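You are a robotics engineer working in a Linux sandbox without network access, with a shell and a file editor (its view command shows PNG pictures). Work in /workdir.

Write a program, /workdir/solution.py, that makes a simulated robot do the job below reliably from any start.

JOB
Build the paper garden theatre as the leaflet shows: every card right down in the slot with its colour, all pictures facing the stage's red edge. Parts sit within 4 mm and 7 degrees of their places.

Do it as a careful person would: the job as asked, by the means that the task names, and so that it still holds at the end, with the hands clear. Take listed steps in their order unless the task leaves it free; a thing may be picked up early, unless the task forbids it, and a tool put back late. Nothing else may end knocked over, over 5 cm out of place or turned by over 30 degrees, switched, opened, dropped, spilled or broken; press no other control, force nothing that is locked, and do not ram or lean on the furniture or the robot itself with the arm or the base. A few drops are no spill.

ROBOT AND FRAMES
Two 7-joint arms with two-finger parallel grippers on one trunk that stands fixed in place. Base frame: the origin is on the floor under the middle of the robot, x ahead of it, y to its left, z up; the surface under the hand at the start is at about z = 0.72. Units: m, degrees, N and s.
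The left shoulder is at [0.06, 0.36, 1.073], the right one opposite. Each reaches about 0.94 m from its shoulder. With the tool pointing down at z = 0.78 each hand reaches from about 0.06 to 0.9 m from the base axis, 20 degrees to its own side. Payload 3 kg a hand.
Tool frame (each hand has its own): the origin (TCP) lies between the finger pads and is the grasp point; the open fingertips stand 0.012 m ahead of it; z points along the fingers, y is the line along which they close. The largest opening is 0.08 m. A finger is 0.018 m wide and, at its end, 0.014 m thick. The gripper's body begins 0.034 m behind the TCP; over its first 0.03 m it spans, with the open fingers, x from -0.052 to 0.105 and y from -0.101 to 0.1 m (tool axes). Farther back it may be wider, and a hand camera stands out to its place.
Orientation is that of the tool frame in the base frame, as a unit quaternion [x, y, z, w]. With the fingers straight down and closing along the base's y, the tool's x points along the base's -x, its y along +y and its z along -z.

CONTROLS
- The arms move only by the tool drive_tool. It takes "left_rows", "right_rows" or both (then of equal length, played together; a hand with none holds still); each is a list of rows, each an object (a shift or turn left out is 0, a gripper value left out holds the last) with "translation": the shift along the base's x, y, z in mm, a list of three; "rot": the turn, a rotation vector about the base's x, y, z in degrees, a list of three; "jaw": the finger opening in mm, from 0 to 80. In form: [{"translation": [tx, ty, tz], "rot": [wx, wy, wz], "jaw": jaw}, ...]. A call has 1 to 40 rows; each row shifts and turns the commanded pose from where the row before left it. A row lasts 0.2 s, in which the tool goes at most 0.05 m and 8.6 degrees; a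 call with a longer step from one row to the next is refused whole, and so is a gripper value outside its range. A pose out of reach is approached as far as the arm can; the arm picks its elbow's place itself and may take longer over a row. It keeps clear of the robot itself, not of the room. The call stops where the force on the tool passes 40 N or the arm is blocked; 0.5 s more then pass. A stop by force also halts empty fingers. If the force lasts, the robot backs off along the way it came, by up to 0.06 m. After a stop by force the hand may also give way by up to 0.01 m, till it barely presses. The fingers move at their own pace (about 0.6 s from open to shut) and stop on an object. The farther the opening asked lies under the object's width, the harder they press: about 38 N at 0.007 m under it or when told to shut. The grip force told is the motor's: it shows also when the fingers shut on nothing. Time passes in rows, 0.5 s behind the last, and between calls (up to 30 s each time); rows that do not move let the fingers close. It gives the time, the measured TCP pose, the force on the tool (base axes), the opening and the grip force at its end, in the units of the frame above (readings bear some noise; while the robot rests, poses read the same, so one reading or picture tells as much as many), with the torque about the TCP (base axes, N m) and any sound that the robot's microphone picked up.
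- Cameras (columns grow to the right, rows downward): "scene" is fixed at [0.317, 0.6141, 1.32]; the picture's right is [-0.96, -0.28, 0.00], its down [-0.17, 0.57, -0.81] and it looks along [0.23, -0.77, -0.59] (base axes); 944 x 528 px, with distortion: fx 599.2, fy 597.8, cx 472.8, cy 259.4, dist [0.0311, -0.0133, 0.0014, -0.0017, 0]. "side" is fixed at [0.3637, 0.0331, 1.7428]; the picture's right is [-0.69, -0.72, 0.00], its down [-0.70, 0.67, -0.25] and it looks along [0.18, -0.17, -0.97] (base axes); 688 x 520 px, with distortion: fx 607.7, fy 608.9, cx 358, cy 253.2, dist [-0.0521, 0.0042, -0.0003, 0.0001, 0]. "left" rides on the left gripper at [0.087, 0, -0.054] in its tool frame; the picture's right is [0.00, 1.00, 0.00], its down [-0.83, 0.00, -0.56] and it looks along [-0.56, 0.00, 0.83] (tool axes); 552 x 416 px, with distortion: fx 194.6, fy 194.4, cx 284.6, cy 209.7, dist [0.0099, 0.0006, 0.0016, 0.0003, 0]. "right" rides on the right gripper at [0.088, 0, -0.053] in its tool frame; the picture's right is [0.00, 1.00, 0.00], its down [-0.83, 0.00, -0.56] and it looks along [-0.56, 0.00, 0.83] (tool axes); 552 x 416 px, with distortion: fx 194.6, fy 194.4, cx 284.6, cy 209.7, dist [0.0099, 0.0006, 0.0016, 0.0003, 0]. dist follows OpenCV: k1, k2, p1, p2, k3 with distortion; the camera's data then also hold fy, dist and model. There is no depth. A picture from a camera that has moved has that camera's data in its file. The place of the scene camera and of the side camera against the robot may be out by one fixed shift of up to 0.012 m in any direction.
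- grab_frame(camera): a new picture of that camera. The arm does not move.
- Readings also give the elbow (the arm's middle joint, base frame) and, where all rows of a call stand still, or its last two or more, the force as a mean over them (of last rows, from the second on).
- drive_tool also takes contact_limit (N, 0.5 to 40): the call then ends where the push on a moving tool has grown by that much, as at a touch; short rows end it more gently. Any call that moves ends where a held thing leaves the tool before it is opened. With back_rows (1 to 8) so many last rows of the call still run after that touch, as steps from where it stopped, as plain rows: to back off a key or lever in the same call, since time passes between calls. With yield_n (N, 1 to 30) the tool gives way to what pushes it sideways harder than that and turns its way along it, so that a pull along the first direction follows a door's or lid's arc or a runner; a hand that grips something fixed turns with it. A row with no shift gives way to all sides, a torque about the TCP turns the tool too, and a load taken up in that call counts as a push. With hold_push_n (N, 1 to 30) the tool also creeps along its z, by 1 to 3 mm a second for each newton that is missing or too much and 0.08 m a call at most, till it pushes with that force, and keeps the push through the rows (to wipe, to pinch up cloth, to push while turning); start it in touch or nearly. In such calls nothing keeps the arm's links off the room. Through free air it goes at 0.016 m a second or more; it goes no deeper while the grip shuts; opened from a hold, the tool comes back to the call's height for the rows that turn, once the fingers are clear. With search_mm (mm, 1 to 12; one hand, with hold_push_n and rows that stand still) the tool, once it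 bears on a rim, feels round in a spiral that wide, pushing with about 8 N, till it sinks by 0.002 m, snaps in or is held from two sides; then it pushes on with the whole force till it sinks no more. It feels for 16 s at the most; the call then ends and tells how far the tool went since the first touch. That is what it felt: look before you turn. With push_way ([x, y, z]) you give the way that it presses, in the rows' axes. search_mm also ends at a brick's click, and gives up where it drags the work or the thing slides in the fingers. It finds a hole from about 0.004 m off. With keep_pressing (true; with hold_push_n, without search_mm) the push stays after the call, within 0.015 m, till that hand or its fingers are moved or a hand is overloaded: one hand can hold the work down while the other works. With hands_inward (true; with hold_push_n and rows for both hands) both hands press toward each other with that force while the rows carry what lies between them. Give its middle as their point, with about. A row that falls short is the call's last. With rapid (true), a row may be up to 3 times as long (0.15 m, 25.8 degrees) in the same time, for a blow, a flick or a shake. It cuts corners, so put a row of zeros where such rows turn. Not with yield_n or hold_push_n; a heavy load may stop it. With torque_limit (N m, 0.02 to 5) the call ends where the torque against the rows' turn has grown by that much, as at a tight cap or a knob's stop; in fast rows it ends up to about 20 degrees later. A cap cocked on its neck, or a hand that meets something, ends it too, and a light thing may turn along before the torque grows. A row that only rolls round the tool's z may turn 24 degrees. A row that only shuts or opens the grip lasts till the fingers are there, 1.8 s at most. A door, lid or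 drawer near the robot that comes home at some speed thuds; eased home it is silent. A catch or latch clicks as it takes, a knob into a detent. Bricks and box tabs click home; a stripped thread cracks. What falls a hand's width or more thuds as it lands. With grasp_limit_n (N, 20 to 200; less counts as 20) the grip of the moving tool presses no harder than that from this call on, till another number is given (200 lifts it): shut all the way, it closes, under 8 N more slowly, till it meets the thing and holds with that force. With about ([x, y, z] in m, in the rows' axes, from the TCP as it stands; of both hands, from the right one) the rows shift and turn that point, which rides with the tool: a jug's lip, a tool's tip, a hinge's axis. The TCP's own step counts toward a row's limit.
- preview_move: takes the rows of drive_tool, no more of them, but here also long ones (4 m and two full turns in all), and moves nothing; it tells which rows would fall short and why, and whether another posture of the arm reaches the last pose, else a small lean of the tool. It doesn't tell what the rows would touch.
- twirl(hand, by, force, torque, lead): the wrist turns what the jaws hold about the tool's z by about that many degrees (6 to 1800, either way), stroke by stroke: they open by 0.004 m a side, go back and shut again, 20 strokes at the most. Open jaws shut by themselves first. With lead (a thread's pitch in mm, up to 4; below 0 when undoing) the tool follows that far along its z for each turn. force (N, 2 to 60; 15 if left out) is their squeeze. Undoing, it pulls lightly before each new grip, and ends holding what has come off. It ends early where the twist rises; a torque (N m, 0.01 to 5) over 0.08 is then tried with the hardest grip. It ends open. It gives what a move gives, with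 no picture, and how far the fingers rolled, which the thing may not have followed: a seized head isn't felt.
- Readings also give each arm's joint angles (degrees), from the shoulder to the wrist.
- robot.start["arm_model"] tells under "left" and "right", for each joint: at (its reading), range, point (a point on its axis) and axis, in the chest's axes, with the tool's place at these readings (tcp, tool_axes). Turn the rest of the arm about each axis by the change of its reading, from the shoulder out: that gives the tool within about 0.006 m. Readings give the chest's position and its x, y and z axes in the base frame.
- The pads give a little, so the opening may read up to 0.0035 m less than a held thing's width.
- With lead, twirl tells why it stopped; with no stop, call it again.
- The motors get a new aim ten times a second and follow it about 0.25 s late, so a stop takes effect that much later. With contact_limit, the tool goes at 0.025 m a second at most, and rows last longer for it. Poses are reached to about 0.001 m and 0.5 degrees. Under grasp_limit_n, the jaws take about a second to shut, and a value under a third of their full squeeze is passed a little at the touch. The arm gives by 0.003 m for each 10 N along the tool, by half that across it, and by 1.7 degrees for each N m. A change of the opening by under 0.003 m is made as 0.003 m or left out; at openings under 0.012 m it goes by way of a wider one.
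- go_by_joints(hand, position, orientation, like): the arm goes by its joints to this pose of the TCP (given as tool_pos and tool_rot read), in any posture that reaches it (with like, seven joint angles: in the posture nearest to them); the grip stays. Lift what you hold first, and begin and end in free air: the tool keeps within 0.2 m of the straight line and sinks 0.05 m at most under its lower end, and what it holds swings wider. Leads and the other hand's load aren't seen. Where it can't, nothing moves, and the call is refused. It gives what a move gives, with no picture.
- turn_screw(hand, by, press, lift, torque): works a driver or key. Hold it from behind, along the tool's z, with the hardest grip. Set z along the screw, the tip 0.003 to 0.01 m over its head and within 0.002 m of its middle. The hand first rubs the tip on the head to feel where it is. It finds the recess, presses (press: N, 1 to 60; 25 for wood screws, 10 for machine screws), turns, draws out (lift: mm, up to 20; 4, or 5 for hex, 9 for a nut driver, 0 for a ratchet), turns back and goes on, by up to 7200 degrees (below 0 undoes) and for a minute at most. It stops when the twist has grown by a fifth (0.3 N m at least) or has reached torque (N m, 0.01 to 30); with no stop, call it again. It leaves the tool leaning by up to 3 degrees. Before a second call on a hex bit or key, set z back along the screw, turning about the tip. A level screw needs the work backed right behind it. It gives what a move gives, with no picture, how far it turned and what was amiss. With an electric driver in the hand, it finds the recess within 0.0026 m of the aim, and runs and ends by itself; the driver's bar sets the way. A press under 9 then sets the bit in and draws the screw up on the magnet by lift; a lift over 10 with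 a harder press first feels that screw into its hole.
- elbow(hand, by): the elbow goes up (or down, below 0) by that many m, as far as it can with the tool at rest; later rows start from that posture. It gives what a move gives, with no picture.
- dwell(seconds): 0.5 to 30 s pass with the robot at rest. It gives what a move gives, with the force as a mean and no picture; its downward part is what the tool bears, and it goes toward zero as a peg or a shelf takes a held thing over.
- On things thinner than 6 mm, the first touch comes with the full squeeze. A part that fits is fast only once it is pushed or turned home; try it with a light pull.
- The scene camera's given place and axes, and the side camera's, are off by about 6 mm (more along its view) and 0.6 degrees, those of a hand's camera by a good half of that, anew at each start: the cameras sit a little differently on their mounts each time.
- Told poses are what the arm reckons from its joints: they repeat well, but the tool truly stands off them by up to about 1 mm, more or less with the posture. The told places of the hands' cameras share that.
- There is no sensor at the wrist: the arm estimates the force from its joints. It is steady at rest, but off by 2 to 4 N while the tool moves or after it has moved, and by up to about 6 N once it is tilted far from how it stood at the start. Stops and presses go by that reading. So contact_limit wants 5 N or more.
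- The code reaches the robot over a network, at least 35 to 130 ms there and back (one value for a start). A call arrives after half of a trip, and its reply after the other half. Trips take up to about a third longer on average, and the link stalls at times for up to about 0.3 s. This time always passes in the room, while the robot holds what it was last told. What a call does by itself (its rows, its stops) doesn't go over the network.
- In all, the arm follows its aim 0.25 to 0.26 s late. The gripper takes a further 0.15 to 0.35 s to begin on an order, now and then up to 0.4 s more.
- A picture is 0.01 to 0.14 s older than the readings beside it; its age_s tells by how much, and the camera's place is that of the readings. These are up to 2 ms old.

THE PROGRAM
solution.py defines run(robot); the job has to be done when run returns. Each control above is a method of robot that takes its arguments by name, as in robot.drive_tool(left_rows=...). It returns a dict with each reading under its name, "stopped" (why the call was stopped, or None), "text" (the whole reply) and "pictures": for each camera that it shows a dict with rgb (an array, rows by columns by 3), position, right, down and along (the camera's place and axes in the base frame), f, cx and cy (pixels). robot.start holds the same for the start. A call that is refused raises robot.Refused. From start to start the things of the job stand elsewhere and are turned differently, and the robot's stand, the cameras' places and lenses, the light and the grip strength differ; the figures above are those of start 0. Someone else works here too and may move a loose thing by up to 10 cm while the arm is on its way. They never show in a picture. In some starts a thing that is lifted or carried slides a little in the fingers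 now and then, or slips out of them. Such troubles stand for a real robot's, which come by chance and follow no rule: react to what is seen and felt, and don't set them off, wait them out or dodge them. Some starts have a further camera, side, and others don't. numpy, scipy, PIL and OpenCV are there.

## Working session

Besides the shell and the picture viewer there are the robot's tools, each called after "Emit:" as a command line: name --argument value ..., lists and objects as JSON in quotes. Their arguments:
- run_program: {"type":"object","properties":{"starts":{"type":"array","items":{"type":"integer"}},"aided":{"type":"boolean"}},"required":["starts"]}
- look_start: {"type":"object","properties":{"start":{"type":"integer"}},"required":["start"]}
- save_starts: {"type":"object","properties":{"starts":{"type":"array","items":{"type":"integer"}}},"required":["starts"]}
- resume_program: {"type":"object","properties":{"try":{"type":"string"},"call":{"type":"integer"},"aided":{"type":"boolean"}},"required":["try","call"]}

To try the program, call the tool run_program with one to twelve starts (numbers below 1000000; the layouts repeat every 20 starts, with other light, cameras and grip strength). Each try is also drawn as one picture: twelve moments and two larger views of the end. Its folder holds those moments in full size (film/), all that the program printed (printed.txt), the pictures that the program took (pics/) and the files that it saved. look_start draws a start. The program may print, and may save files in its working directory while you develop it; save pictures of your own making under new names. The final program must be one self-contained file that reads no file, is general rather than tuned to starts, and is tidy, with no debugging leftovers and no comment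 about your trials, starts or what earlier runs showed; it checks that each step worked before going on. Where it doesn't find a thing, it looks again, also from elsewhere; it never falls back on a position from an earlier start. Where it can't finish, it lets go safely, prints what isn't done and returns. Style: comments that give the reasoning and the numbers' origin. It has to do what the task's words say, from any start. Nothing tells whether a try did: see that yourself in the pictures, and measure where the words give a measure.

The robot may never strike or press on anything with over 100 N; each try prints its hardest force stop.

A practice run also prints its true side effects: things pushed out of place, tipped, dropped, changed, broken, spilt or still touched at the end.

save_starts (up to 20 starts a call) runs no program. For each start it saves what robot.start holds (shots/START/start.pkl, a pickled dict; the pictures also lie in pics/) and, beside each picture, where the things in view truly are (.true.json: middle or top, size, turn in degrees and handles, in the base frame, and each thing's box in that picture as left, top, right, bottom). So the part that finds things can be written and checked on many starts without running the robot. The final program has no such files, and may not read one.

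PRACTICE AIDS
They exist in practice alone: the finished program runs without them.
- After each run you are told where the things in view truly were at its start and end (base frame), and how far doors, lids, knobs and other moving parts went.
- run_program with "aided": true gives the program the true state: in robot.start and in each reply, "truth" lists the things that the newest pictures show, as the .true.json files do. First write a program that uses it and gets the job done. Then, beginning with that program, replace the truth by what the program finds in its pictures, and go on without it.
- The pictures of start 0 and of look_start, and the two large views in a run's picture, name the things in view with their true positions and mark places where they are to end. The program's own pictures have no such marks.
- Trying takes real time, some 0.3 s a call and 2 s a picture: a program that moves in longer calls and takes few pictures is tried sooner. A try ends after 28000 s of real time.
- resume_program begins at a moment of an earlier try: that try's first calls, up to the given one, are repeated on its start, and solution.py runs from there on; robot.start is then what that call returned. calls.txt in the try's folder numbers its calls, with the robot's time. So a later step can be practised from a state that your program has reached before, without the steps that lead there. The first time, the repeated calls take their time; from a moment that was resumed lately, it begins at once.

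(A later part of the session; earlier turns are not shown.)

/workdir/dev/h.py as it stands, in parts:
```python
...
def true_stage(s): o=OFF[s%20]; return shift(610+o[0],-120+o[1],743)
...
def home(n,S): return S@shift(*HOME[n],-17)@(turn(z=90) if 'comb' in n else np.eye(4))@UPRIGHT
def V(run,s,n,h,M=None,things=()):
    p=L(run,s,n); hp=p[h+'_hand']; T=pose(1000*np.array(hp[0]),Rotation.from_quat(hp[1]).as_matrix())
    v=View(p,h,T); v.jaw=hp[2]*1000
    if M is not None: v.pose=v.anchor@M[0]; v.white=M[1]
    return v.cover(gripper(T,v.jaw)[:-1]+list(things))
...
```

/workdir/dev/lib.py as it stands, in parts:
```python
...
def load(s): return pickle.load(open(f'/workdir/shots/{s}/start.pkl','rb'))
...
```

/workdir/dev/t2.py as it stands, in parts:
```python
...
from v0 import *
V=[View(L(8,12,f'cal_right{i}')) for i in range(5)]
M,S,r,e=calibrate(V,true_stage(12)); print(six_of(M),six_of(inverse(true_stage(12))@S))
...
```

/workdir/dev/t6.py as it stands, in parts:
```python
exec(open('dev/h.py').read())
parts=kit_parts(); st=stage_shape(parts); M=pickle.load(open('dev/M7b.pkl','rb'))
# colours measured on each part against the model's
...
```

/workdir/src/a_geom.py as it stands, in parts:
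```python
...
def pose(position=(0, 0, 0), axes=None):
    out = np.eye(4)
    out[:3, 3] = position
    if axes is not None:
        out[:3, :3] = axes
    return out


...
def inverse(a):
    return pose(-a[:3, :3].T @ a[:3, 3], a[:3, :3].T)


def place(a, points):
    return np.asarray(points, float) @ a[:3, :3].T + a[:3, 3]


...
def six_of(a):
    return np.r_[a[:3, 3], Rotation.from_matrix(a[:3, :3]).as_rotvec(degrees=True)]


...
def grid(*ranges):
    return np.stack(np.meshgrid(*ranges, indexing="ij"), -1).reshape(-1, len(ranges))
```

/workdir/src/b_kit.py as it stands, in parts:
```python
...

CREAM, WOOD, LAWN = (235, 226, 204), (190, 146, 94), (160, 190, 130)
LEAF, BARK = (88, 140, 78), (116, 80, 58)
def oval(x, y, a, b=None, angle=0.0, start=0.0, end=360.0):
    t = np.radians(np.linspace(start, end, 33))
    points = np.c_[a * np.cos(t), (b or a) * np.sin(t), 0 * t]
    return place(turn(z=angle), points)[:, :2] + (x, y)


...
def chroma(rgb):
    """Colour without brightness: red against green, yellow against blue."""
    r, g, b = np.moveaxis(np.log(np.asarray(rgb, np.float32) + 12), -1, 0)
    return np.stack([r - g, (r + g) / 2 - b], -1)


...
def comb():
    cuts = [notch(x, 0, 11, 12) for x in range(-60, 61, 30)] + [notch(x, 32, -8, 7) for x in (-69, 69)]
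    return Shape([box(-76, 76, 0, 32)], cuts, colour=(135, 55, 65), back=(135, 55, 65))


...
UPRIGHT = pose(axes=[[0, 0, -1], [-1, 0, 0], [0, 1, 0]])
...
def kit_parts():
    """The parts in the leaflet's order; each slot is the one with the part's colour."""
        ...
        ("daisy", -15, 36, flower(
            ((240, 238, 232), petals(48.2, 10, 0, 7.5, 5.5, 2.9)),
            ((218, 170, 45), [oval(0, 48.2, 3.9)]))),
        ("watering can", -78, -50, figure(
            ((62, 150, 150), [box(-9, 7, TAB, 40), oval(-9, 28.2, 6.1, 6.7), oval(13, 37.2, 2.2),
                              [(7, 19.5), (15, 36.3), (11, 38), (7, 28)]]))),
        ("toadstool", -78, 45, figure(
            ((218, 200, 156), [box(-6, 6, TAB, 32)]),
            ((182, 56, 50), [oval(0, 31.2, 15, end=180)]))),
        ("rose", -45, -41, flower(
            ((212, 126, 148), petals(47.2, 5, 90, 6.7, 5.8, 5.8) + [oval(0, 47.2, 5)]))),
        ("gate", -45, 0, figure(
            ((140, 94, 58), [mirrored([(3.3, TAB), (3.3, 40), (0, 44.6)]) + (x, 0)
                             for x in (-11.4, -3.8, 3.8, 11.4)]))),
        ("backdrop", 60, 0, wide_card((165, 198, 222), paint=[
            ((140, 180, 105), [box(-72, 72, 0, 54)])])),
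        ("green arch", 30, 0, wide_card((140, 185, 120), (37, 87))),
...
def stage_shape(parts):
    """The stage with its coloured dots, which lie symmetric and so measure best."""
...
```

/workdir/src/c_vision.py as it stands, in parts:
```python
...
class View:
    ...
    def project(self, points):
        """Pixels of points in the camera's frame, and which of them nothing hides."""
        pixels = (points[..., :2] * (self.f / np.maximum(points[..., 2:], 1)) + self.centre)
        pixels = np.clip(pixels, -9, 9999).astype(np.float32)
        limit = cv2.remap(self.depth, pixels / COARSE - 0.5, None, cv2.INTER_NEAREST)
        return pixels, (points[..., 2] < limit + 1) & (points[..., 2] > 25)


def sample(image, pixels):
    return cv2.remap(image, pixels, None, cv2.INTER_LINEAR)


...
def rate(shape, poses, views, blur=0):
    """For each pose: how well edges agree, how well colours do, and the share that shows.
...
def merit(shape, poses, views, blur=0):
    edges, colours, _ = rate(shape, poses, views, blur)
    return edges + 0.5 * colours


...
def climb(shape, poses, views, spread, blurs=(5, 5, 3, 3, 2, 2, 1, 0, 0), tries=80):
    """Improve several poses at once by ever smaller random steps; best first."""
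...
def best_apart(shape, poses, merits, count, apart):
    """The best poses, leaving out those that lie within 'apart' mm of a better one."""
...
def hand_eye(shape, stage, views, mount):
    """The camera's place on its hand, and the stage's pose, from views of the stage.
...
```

View /workdir/v/flat.png

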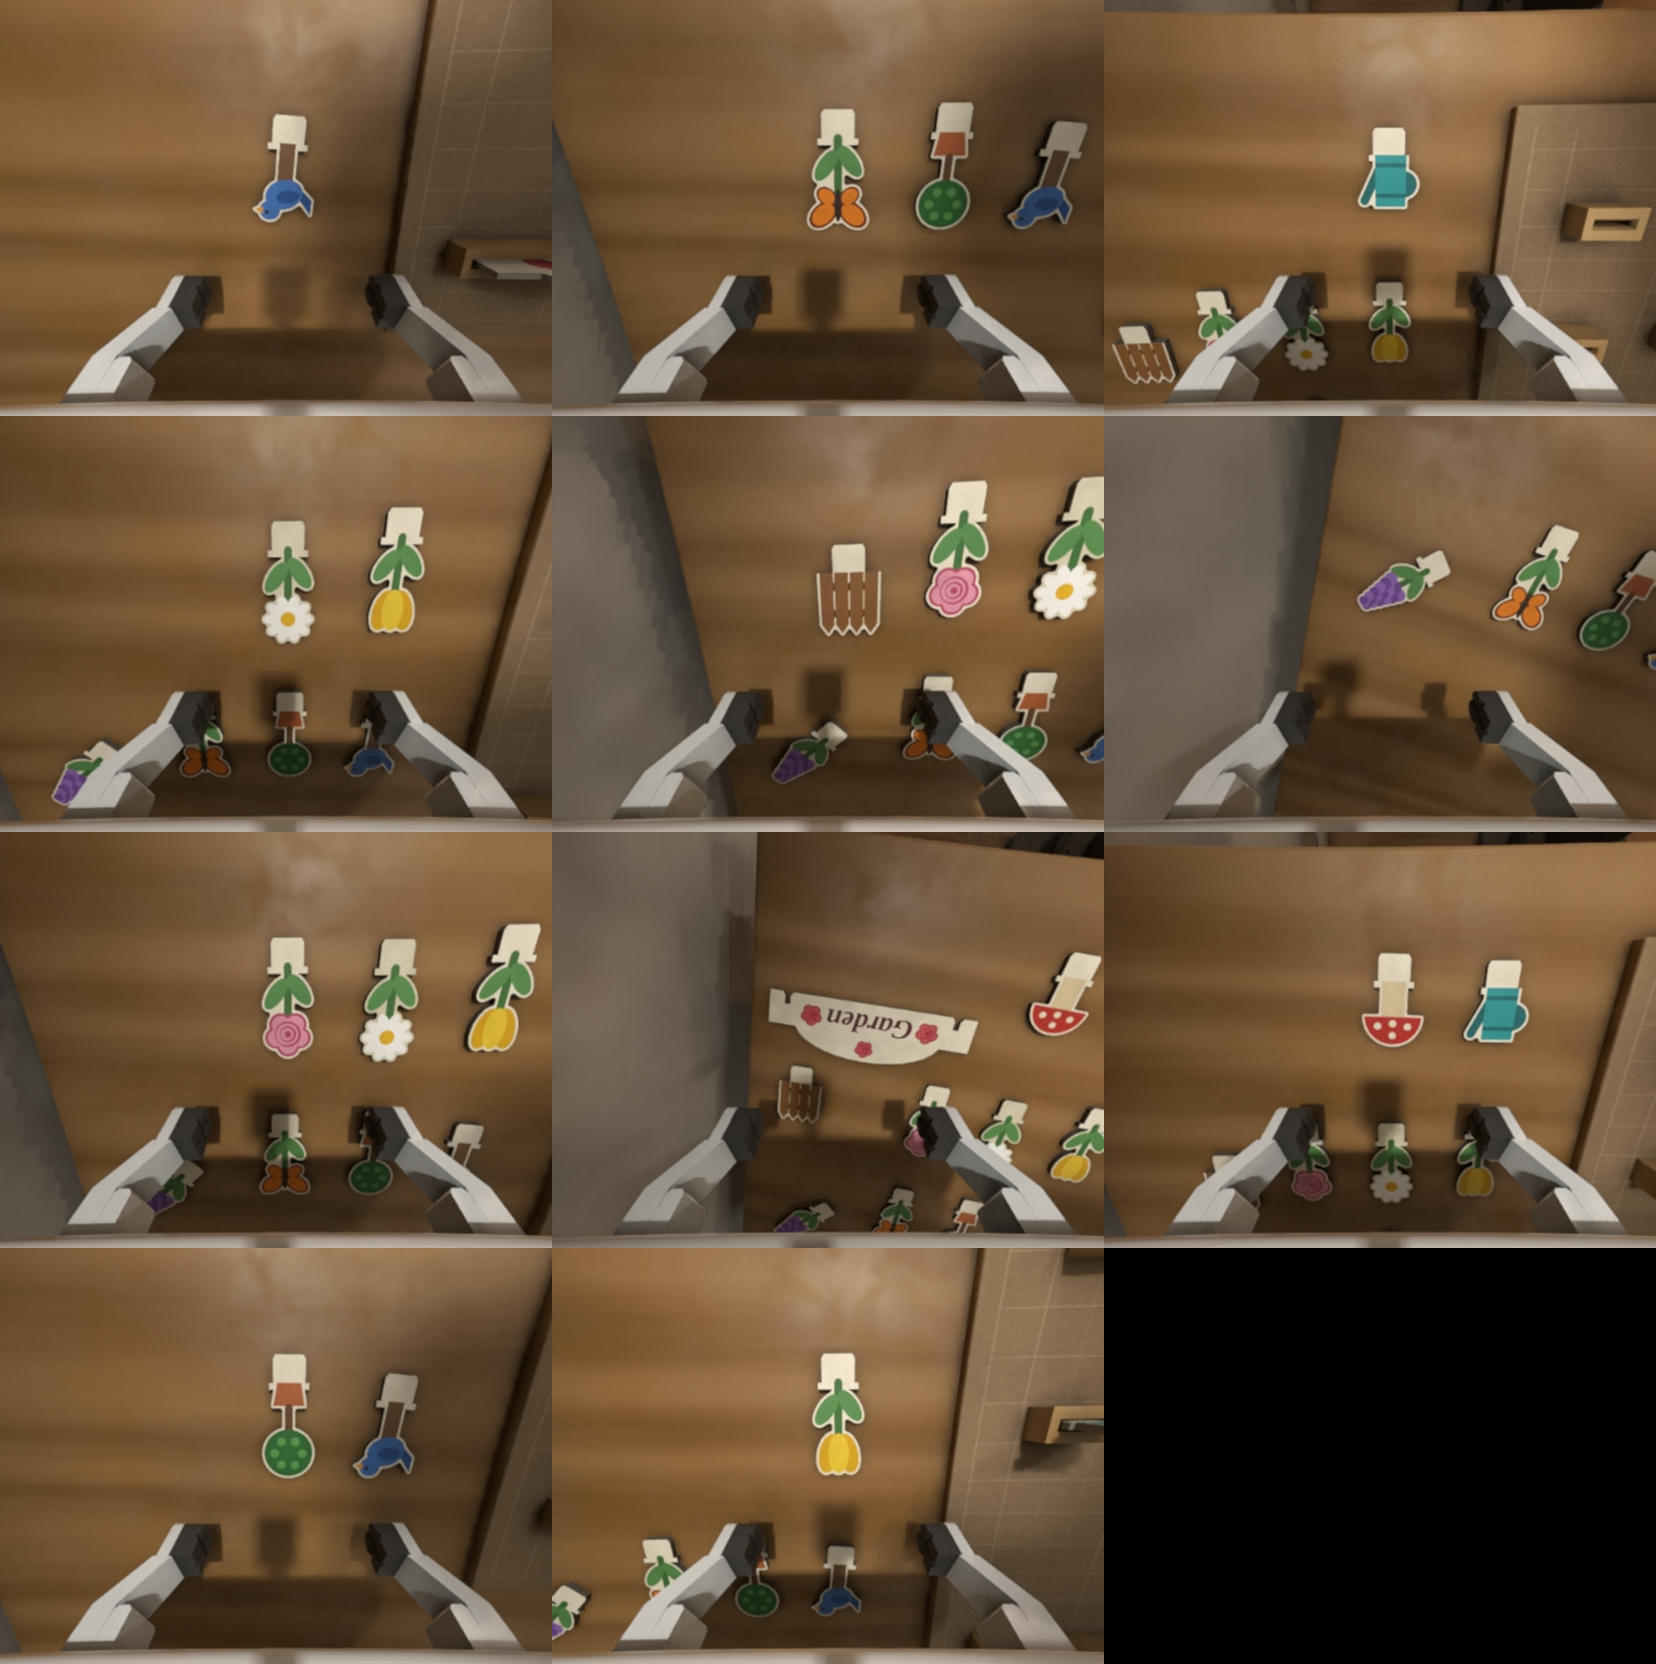

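```bash
cd /workdir; cat > dev/t7.py <<'EOF'
exec(open('dev/h.py').read())
parts=kit_parts(); st=stage_shape(parts); S0=true_stage(12)
views=[V(8,12,f'cal_right{i}','right') for i in range(5)]
M,S=hand_eye(st,S0,views,views[0].told_mount); ch=[]
for v in views:
    v.pose=v.anchor@M; px,sh=v.project(place(inverse(v.pose)@S,np.c_[st.spots,0*st.spots[:,0]])[None]); ch.append(sample(v.chroma,px)[sh])
W=np.median(np.vstack(ch),0)-chroma(LAWN); print('white',W)
for p in parts[:10]+parts[-1:]:
    n=p.name.split()[-1]; v=V(8,12,'flat_'+n,'right',(M,W)); t=time.time()
    c=v.pose[:3,3]; G=grid(np.arange(-90,90,4)+c[0],np.arange(-90,90,4)+c[1],np.arange(0,360,12))
    P=np.tile(np.eye(4,dtype=np.float32),(len(G),1,1)); P[:,:3,:3]=Rotation.from_euler('z',G[:,2:],degrees=True).as_matrix(); P[:,:2,3]=G[:,:2]; P[:,2,3]=721.5; P[:,:2,3]-=(P[:,:3,:3]@p.shape.middle)[:,:2]
    m=merit(p.shape,P,[v],5); Q,mm=climb(p.shape,best_apart(p.shape,P,m,8,10),[v],np.array([3,3,0,0,0,6]))
    w=Q[0]; px,sh=v.project(place(inverse(v.pose)@w,np.c_[p.shape.spots,np.full(len(p.shape.spots),1.5)])[None]); ch=sample(v.chroma,px)[0]-v.white
    print(n,mm[:4],round(time.time()-t,1),[(np.array(k),np.median(ch[(p.shape.colours==k).all(1)],0)) for k in {tuple(c) for c in p.shape.colours} if (p.shape.colours==k).all(1).sum()>3].__repr__().replace('array','').replace(', dtype=float32',''))
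print(np.median(v.chroma[50:300,300:800].reshape(-1,2),0)-W)
v=V(8,12,'flat_can','right',(M,W)); print('table',np.median(v.chroma[100:400,100:400].reshape(-1,2),0)-W,'board',np.median(v.chroma[250:380,900:1100].reshape(-1,2),0)-W,'holder',np.median(v.chroma[455:475,980:1060].reshape(-1,2),0)-W)
EOF
python3 dev/t7.py
```

```text
white [0.13 0.04]
bird [1.23 1.22 1.22 0.39] 0.6 [(([-0.43, -0.66]), ([-0.5, -0.6])), (([0.04, 0.12]), ([-0.07,  0.11])), (([0.33, 0.44]), ([0.14, 0.39]))]
tree [1.23 1.22 0.69 0.62] 0.6 [(([0.54, 0.66]), ([0.36, 0.57])), (([0.04, 0.12]), ([-0.08,  0.11])), (([-0.57,  0.29]), ([-0.64,  0.25]))]
butterfly [1.07 1.06 1.06 0.25] 0.6 [(([0.04, 0.12]), ([-0.08,  0.11])), (([-0.42,  0.31]), ([-0.47,  0.27])), (([0.57, 1.15]), ([0.4 , 0.96]))]
lupin [1.16 1.16 1.16 0.66] 0.6 [(([ 0.34, -0.37]), ([ 0.17, -0.35])), (([0.04, 0.12]), ([-0.07,  0.11])), (([-0.42,  0.31]), ([-0.44,  0.28]))]
tulip [1.12 1.12 1.12 1.12] 0.6 [(([0.2 , 1.21]), ([0.04, 1.1 ])), (([0.04, 0.12]), ([-0.08,  0.1 ])), (([-0.42,  0.31]), ([-0.46,  0.27]))]
daisy [1.12 1.12 1.12 1.12] 0.6 [(([0.04, 0.12]), ([-0.08,  0.14])), (([-0.42,  0.31]), ([-0.41,  0.26])), (([0.01, 0.03]), ([-0.1 ,  0.03]))]
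can [1.23 1.23 0.49 0.49] 0.6 [(([-0.78, -0.39]), ([-0.86, -0.4 ])), (([0.04, 0.12]), ([-0.08,  0.1 ]))]
toadstool [1.16 1.16 1.16 1.16] 0.6 [(([0.04, 0.12]), ([-0.08,  0.11])), (([0.08, 0.27]), ([-0.03,  0.24])), (([1.05, 0.62]), ([0.85, 0.58]))]
rose [1.14 1.14 1.14 1.13] 0.6 [(([0.48, 0.09]), ([0.29, 0.07])), (([0.04, 0.12]), ([-0.08,  0.11])), (([-0.42,  0.31]), ([-0.47,  0.27]))]
gate [1.12 1.12 0.65 0.58] 0.5 [(([0.36, 0.6 ]), ([0.21, 0.54])), (([0.04, 0.12]), ([-0.01,  0.18]))]
sign [1.17 1.17 0.6  0.52] 0.6 [(([0.62, 0.19]), ([0.6 , 0.28])), (([0.04, 0.12]), ([-0.07,  0.12]))]
[0.11 0.38]
table [0.16 0.54] board [0.08 0.35] holder [0.08 0.43]
```

```bash
cd /workdir; python3 - <<'EOF'
s=open('src/b_kit.py').read()
s=s.replace("(190, 146, 94), (160, 190, 130)","(177, 146, 109), (175, 190, 144)").replace("colour=(135, 55, 65), back=(135, 55, 65)","colour=(125, 62, 62), back=(125, 62, 62)").replace("((182, 56, 50), [oval(0, 31.2","((175, 68, 60), [oval(0, 31.2")
open('src/b_kit.py','w').write(s)
import pickle,numpy as np
M=pickle.load(open('dev/M7b.pkl','rb'))
pickle.dump({k:(m,np.float32(w+[-0.085,0.05])) for k,(m,w) in M.items()},open('dev/M7c.pkl','wb'))
EOF
cat > dev/t8.py <<'EOF'
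exec(open('dev/h.py').read())
parts=kit_parts(); st=stage_shape(parts); M=pickle.load(open('dev/M7c.pkl','rb'))
for s in map(int,sys.argv[1:]):
    S0=true_stage(s); t=time.time()
    views=[V(7,s,f'scanr{i}','right',M[s,'right']) for i in range(6)]+[V(7,s,f'scanl{i}','left',M[s,'left']) for i in range(5)]
    for p in parts[:16]+parts[17:]:
        t=time.time(); d=5
        G=grid(np.arange(-190,120,d),np.arange(-380,390,d),[0,90] if p.shape.span>100 else [0])
        P=np.tile(np.eye(4),(len(G),1,1)); P[:,:3,:3]=Rotation.from_euler('z',G[:,2:],degrees=True).as_matrix(); P[:,:2,3]=G[:,:2]; P[:,2,3]=-17; P=S0@P@UPRIGHT
        m=merit(p.shape,P,views,4); Q,mm=climb(p.shape,best_apart(p.shape,P,m,10,15),views,np.array([3,0.5,3,1,2,1]),blurs=(4,3,2,1,0,0),tries=40)
        Q=best_apart(p.shape,Q,mm,3,10); e,c,vis=rate(p.shape,Q,views)
        print(s,p.name[:8],six_of(inverse(home(p.name,S0))@Q[0])[:3].round(1),' | '.join(f'{(inverse(S0)@q)[0,3]:.0f},{(inverse(S0)@q)[1,3]:.0f} {a:.2f} {b:.2f}' for q,a,b in zip(Q,e,c)),round(time.time()-t,1))
EOF
python3 dev/t8.py 3 54
```

```text
3 bird [0.2 0.2 0.3] -70,-208 0.63 0.34 | -144,138 0.59 0.02 | -144,254 0.62 -0.03 1.4
3 tree [-1.1  0.  -0.2] 5,-139 0.54 0.40 | -146,144 0.63 -0.06 | -152,227 0.65 -0.22 0.7
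3 butterfl [-0.7 -0.5 -0.5] -70,-275 0.65 0.48 | -144,-207 0.47 0.24 | -143,145 0.64 -0.10 0.7
3 lupin [ 1.6 -0.3 -2.4] -143,-346 0.68 0.58 | -144,136 0.58 0.06 | -147,261 0.57 0.05 0.6
3 tulip [-1.6 -0.9 -1.1] -144,-206 0.63 0.40 | -70,-276 0.59 0.21 | -144,-275 0.57 0.08 0.7
3 daisy [-0.2  0.5 -1.2] -144,-276 0.57 0.36 | -144,140 0.59 0.13 | -144,-343 0.53 0.22 0.7
3 watering [-0.4 -0.  -1. ] -69,-344 0.65 0.50 | -151,230 0.66 -0.11 | -144,137 0.61 -0.08 0.7
3 toadstoo [-0.8 -0.2 -0.1] -70,-139 0.59 0.35 | -144,247 0.59 0.14 | -143,142 0.59 0.10 0.7
3 rose [-3.   0.9 -0.6] -144,-137 0.58 0.29 | -144,-276 0.58 0.19 | -147,143 0.63 0.03 0.7
3 gate [-350.4   -0.   148.7] -144,142 0.60 0.12 | -150,235 0.60 0.10 | -144,248 0.58 0.12 0.7
3 backdrop [ -1.6  -0.6 230. ] -148,202 0.81 -0.18 | 85,201 0.59 0.21 | -86,199 0.67 -0.14 1.5
3 green ar [-0.1 -0.8 -3.1] -89,200 0.69 0.25 | -144,199 0.79 -0.05 | -148,208 0.68 -0.10 1.6
3 yellow a [ 0.8 -0.6 -2.9] 27,199 0.60 0.41 | -149,205 0.71 0.04 | -33,202 0.68 0.11 1.5
3 purple a [-0.6  1.6 -3.9] -146,201 0.76 0.33 | -144,167 0.54 -0.07 | -145,232 0.52 -0.07 1.4
3 pink arc [ 0.7  0.4 -4.9] -29,199 0.66 0.26 | -149,205 0.68 0.23 | -144,218 0.66 0.19 1.6
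3 right co [  0.1   0.1 -45.5] -30,361 0.72 0.63 | -30,315 0.61 0.52 | -15,360 0.51 0.59 1.2
3 sign [-498.6   -0.8  110. ] -35,209 0.66 0.18 | -149,187 0.65 0.17 | -149,207 0.64 0.18 1.2
54 bird [-0.3 -0.9 -1. ] -69,-208 0.60 0.36 | -150,152 0.64 -0.11 | -150,139 0.60 -0.05 1.0
54 tree [ 1.6 -0.3  0.1] 5,-142 0.57 0.44 | -150,143 0.63 -0.08 | -150,256 0.58 -0.07 0.7
54 butterfl [ 1.1  0.3 -0.4] -70,-277 0.60 0.38 | -150,151 0.67 -0.14 | -150,257 0.59 -0.06 0.8
54 lupin [ 0.7 -0.7 -1.8] -143,-345 0.68 0.45 | -150,142 0.66 -0.02 | -150,260 0.63 -0.04 0.7
54 tulip [-0.3 -0.7 -1.8] -143,-208 0.58 0.31 | -69,-276 0.55 0.17 | -147,136 0.61 -0.03 0.7
54 daisy [ 0.9  0.4 -0.4] -145,-277 0.55 0.27 | -150,146 0.66 0.01 | -150,262 0.59 0.06 0.7
54 watering [-0.3 -0.9 -0.9] -69,-344 0.64 0.47 | -150,144 0.63 -0.18 | -150,255 0.58 -0.13 0.6
54 toadstoo [-0.3 -0.4  0.2] -70,-140 0.55 0.37 | -146,215 0.62 0.07 | -150,248 0.63 0.06 0.7
54 rose [ 1.2  0.5 -0.2] -145,-141 0.56 0.36 | -150,148 0.67 -0.04 | -150,259 0.59 0.07 0.7
54 gate [-444.    -0.   150.9] -146,236 0.61 0.12 | -150,145 0.63 0.08 | -146,215 0.58 0.14 0.6
54 backdrop [ 0.4 -0.2 -0.6] 83,200 0.64 0.23 | -150,200 0.84 -0.20 | -89,197 0.67 -0.14 1.3
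54 green ar [ 1.  -0.2 -0.1] -92,199 0.69 0.25 | -150,200 0.82 -0.11 | -150,181 0.70 -0.16 1.3
54 yellow a [  0.   0. 174.] -150,200 0.82 0.07 | 25,198 0.60 0.40 | -34,197 0.71 0.15 1.2
54 purple a [0. 0. 0.] -150,200 0.83 0.15 | -147,216 0.69 0.07 | -147,179 0.69 0.05 1.3
54 pink arc [  0.   0. 116.] -150,200 0.78 0.29 | -34,197 0.72 0.22 | -147,185 0.70 0.19 1.4
54 right co [ -1.2   0.5 -44.2] -31,359 0.69 0.65 | -31,314 0.60 0.51 | -1,360 0.54 0.45 1.2
54 sign [-467.1   -0.3  221.5] -146,177 0.70 0.15 | -147,152 0.67 0.19 | -151,194 0.68 0.14 1.3
```

```bash
cd /workdir; grep -n "^\[(\|comb\|sign" runs/006_start17/log.txt | cut -c1-420 | tail -22; python3 - <<'EOF'
import pickle,numpy as np
d=pickle.load(open('shots/0/start.pkl','rb'))
for h in ('left','right'):
    m=d['arm_model'][h]; print(h,m['range'],m['point'],m['tcp'])
print([k for k in d]); 
import json; print(json.dumps(json.load(open('shots/0/pics/000_side.true.json')))[:900] if True else '')
EOF
```

```text
31:comb p [579.6 245.1 751.6] ([0.58, 0.245, 0.742], 0.0, 0, [0.726, 0.758]) w 0.003 39.9 F [0.0, 0.6, -0.2] None None
32:comb p [ 609.6 -125.5  874.2] ([0.609, -0.125, 0.865], 0.0, 0, [0.848, 0.881]) w 0.003 39.5 F [-0.7, -0.8, -0.5] None None
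33:comb p [ 610.3 -126.   874.3] ([0.61, -0.126, 0.865], 0.0, 0, [0.849, 0.881]) w 0.003 40.2 F [-0.9, 0.4, -0.3] None None
34:comb p [ 610.7 -126.3  854.8] ([0.61, -0.126, 0.845], 0.0, 0, [0.829, 0.861]) w 0.003 40.0 F [0.2, 0.1, 1.2] stopped in row 13 (left hand): the force on the tool changed by as much as was asked; the commanded pose now lies on the row's line, as far along as the tool got None
35:comb p [ 610.1 -125.8  854.9] ([0.61, -0.126, 0.845], 0.0, 0, [0.829, 0.861]) w 0.003 40.5 F [0.5, -0.3, 0.8] None None
36:comb p [ 610.3 -126.   914.8] ([0.61, -0.126, 0.839], 0.0, 0, [0.823, 0.855]) w 0.012 0.0 F [-0.3, -0.8, -1.3] None None
37:[('card backdrop', [0.67, -0.07, 0.786], -90.0, 0, [0.73, 0.843]), ('card arch', [0.64, -0.07, 0.786], -90.0, 0, [0.73, 0.843]), ('card arch', [0.61, -0.07, 0.786], -90.0, 0, [0.73, 0.843]), ('card arch', [0.58, -0.07, 0.786], -90.0, 0, [0.73, 0.843]), ('card arch', [0.55, -0.07, 0.786], -90.0, 0, [0.73, 0.843])]
38:comb p [579.6 290.3 751.6] ([0.61, -0.126, 0.839], 0.0, 0, [0.823, 0.855]) w 0.003 40.0 F [-0.1, -0.5, 1.6] None None
39:comb p [609.5 -13.5 874.4] ([0.61, -0.126, 0.839], 0.0, 0, [0.823, 0.855]) w 0.003 40.0 F [0.6, -0.2, 0.1] None None
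40:comb p [609.9 -13.9 873.7] ([0.61, -0.126, 0.839], 0.0, 0, [0.823, 0.855]) w 0.003 40.2 F [0.8, -0.1, 0.1] None None
41:comb p [611.  -14.  854.8] ([0.61, -0.126, 0.839], 0.0, 0, [0.823, 0.855]) w 0.003 40.1 F [0.0, -0.2, 1.9] stopped in row 13 (left hand): the force on the tool changed by as much as was asked; the commanded pose now lies on the row's line, as far along as the tool got None
42:comb p [610.1 -13.7 855. ] ([0.61, -0.126, 0.839], 0.0, 0, [0.823, 0.855]) w 0.003 40.5 F [-0.1, -0.1, 0.5] None None
43:comb p [610.2 -13.4 914.1] ([0.61, -0.126, 0.839], 0.0, 0, [0.823, 0.855]) w 0.012 0.1 F [-1.4, -0.7, 0.1] None None
44:[('card backdrop', [0.67, -0.07, 0.786], -90.0, 0, [0.73, 0.843]), ('card arch', [0.64, -0.07, 0.786], -90.0, 0, [0.73, 0.843]), ('card arch', [0.61, -0.07, 0.786], -90.0, 0, [0.73, 0.843]), ('card arch', [0.58, -0.07, 0.786], -90.0, 0, [0.73, 0.843]), ('card arch', [0.55, -0.07, 0.786], -90.0, 0, [0.73, 0.843])]
45:sign p [ 682.8 -360.   758.7] None w 0.003 40.4 F [2.0, -0.3, -0.1] None None
46:sign p [540.4 -68.9 893.4] None w 0.003 40.6 F [1.4, -0.5, 1.2] None None
47:sign p [541.2 -70.1 892.8] None w 0.003 40.1 F [0.7, -0.5, -0.4] None None
48:sign p [541.5 -69.7 871.5] None w 0.003 40.0 F [0.2, -0.4, 3.4] None None
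49:sign p [541.5 -69.7 871.4] None w 0.003 40.2 F [0.2, -0.2, 3.2] None None
50:sign p [540.5 -68.8 931.3] None w 0.012 0.1 F [0.3, -1.0, -0.2] None None
left [[-164.0, 164.0], [-99.0, 99.0], [-164.0, 164.0], [6.0, 174.0], [-164.0, 164.0], [-33.0, 179.0], [-209.0, 119.0]] [[0.06, 0.36, 0.0], [0.06, 0.36, 0.0], [0.1257, 0.3508, 0.309], [0.204, 0.3314, 0.2917], [0.5725, 0.2401, 0.191], [0.5725, 0.2401, 0.191], [0.6578, 0.2184, 0.084]] [0.6578, 0.2183, -0.016]
right [[-164.0, 164.0], [-99.0, 99.0], [-164.0, 164.0], [6.0, 174.0], [-164.0, 164.0], [-33.0, 179.0], [-209.0, 119.0]] [[0.06, -0.36, 0.0], [0.06, -0.36, 0.0], [-0.0651, -0.3569, 0.2902], [0.0107, -0.3555, 0.3228], [0.3659, -0.3543, 0.1554], [0.3659, -0.3543, 0.1554], [0.4542, -0.3544, 0.0486]] [0.4544, -0.3545, -0.0514]
['stopped', 'text', 'clock', 'left_tool_pos', 'left_tool_rot', 'left_wrist_force', 'left_wrist_torque', 'left_grip_width', 'left_gripper_force', 'left_joint angles', 'left_elbow', 'right_tool_pos', 'right_tool_rot', 'right_wrist_force', 'right_wrist_torque', 'right_grip_width', 'right_gripper_force', 'right_joint angles', 'right_elbow', 'chest position', 'chest axes', 'pictures', 'arm_model']
{"time_s": 0.0, "things": [{"name": "card rose", "centre": [0.465, -0.26, 0.756], "size": [0.027, 0.003, 0.061], "yaw": -90.0, "tilt": 0, "foot_top_z": [0.726, 0.787], "box": [435, 226, 449, 242]}, {"name": "card tulip", "centre": [0.465, -0.328, 0.757], "size": [0.027, 0.003, 0.061], "yaw": -90.0, "tilt": 0, "foot_top_z": [0.726, 0.787], "box": [462, 198, 477, 216]}, {"name": "card daisy", "centre": [0.465, -0.396, 0.757], "size": [0.028, 0.003, 0.062], "yaw": -90.0, "tilt": 0, "foot_top_z": [0.726, 0.788], "box": [489, 172, 505, 191]}, {"name": "card lupin", "centre": [0.465, -0.464, 0.758], "size": [0.027, 0.003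, 0.063], "yaw": -90.0, "tilt": 0, "foot_top_z": [0.726, 0.789], "box": [515, 147, 530, 165]}, {"name": "card toadstool", "centre": [0.54, -0.26, 0.75], "size": [0.032, 0.003, 0.047], "yaw": -90.0, "tilt": 0, "foot_top_z": [0.726, 0.773], "box": [402, 197, 417, 212]}, {"name": 
```

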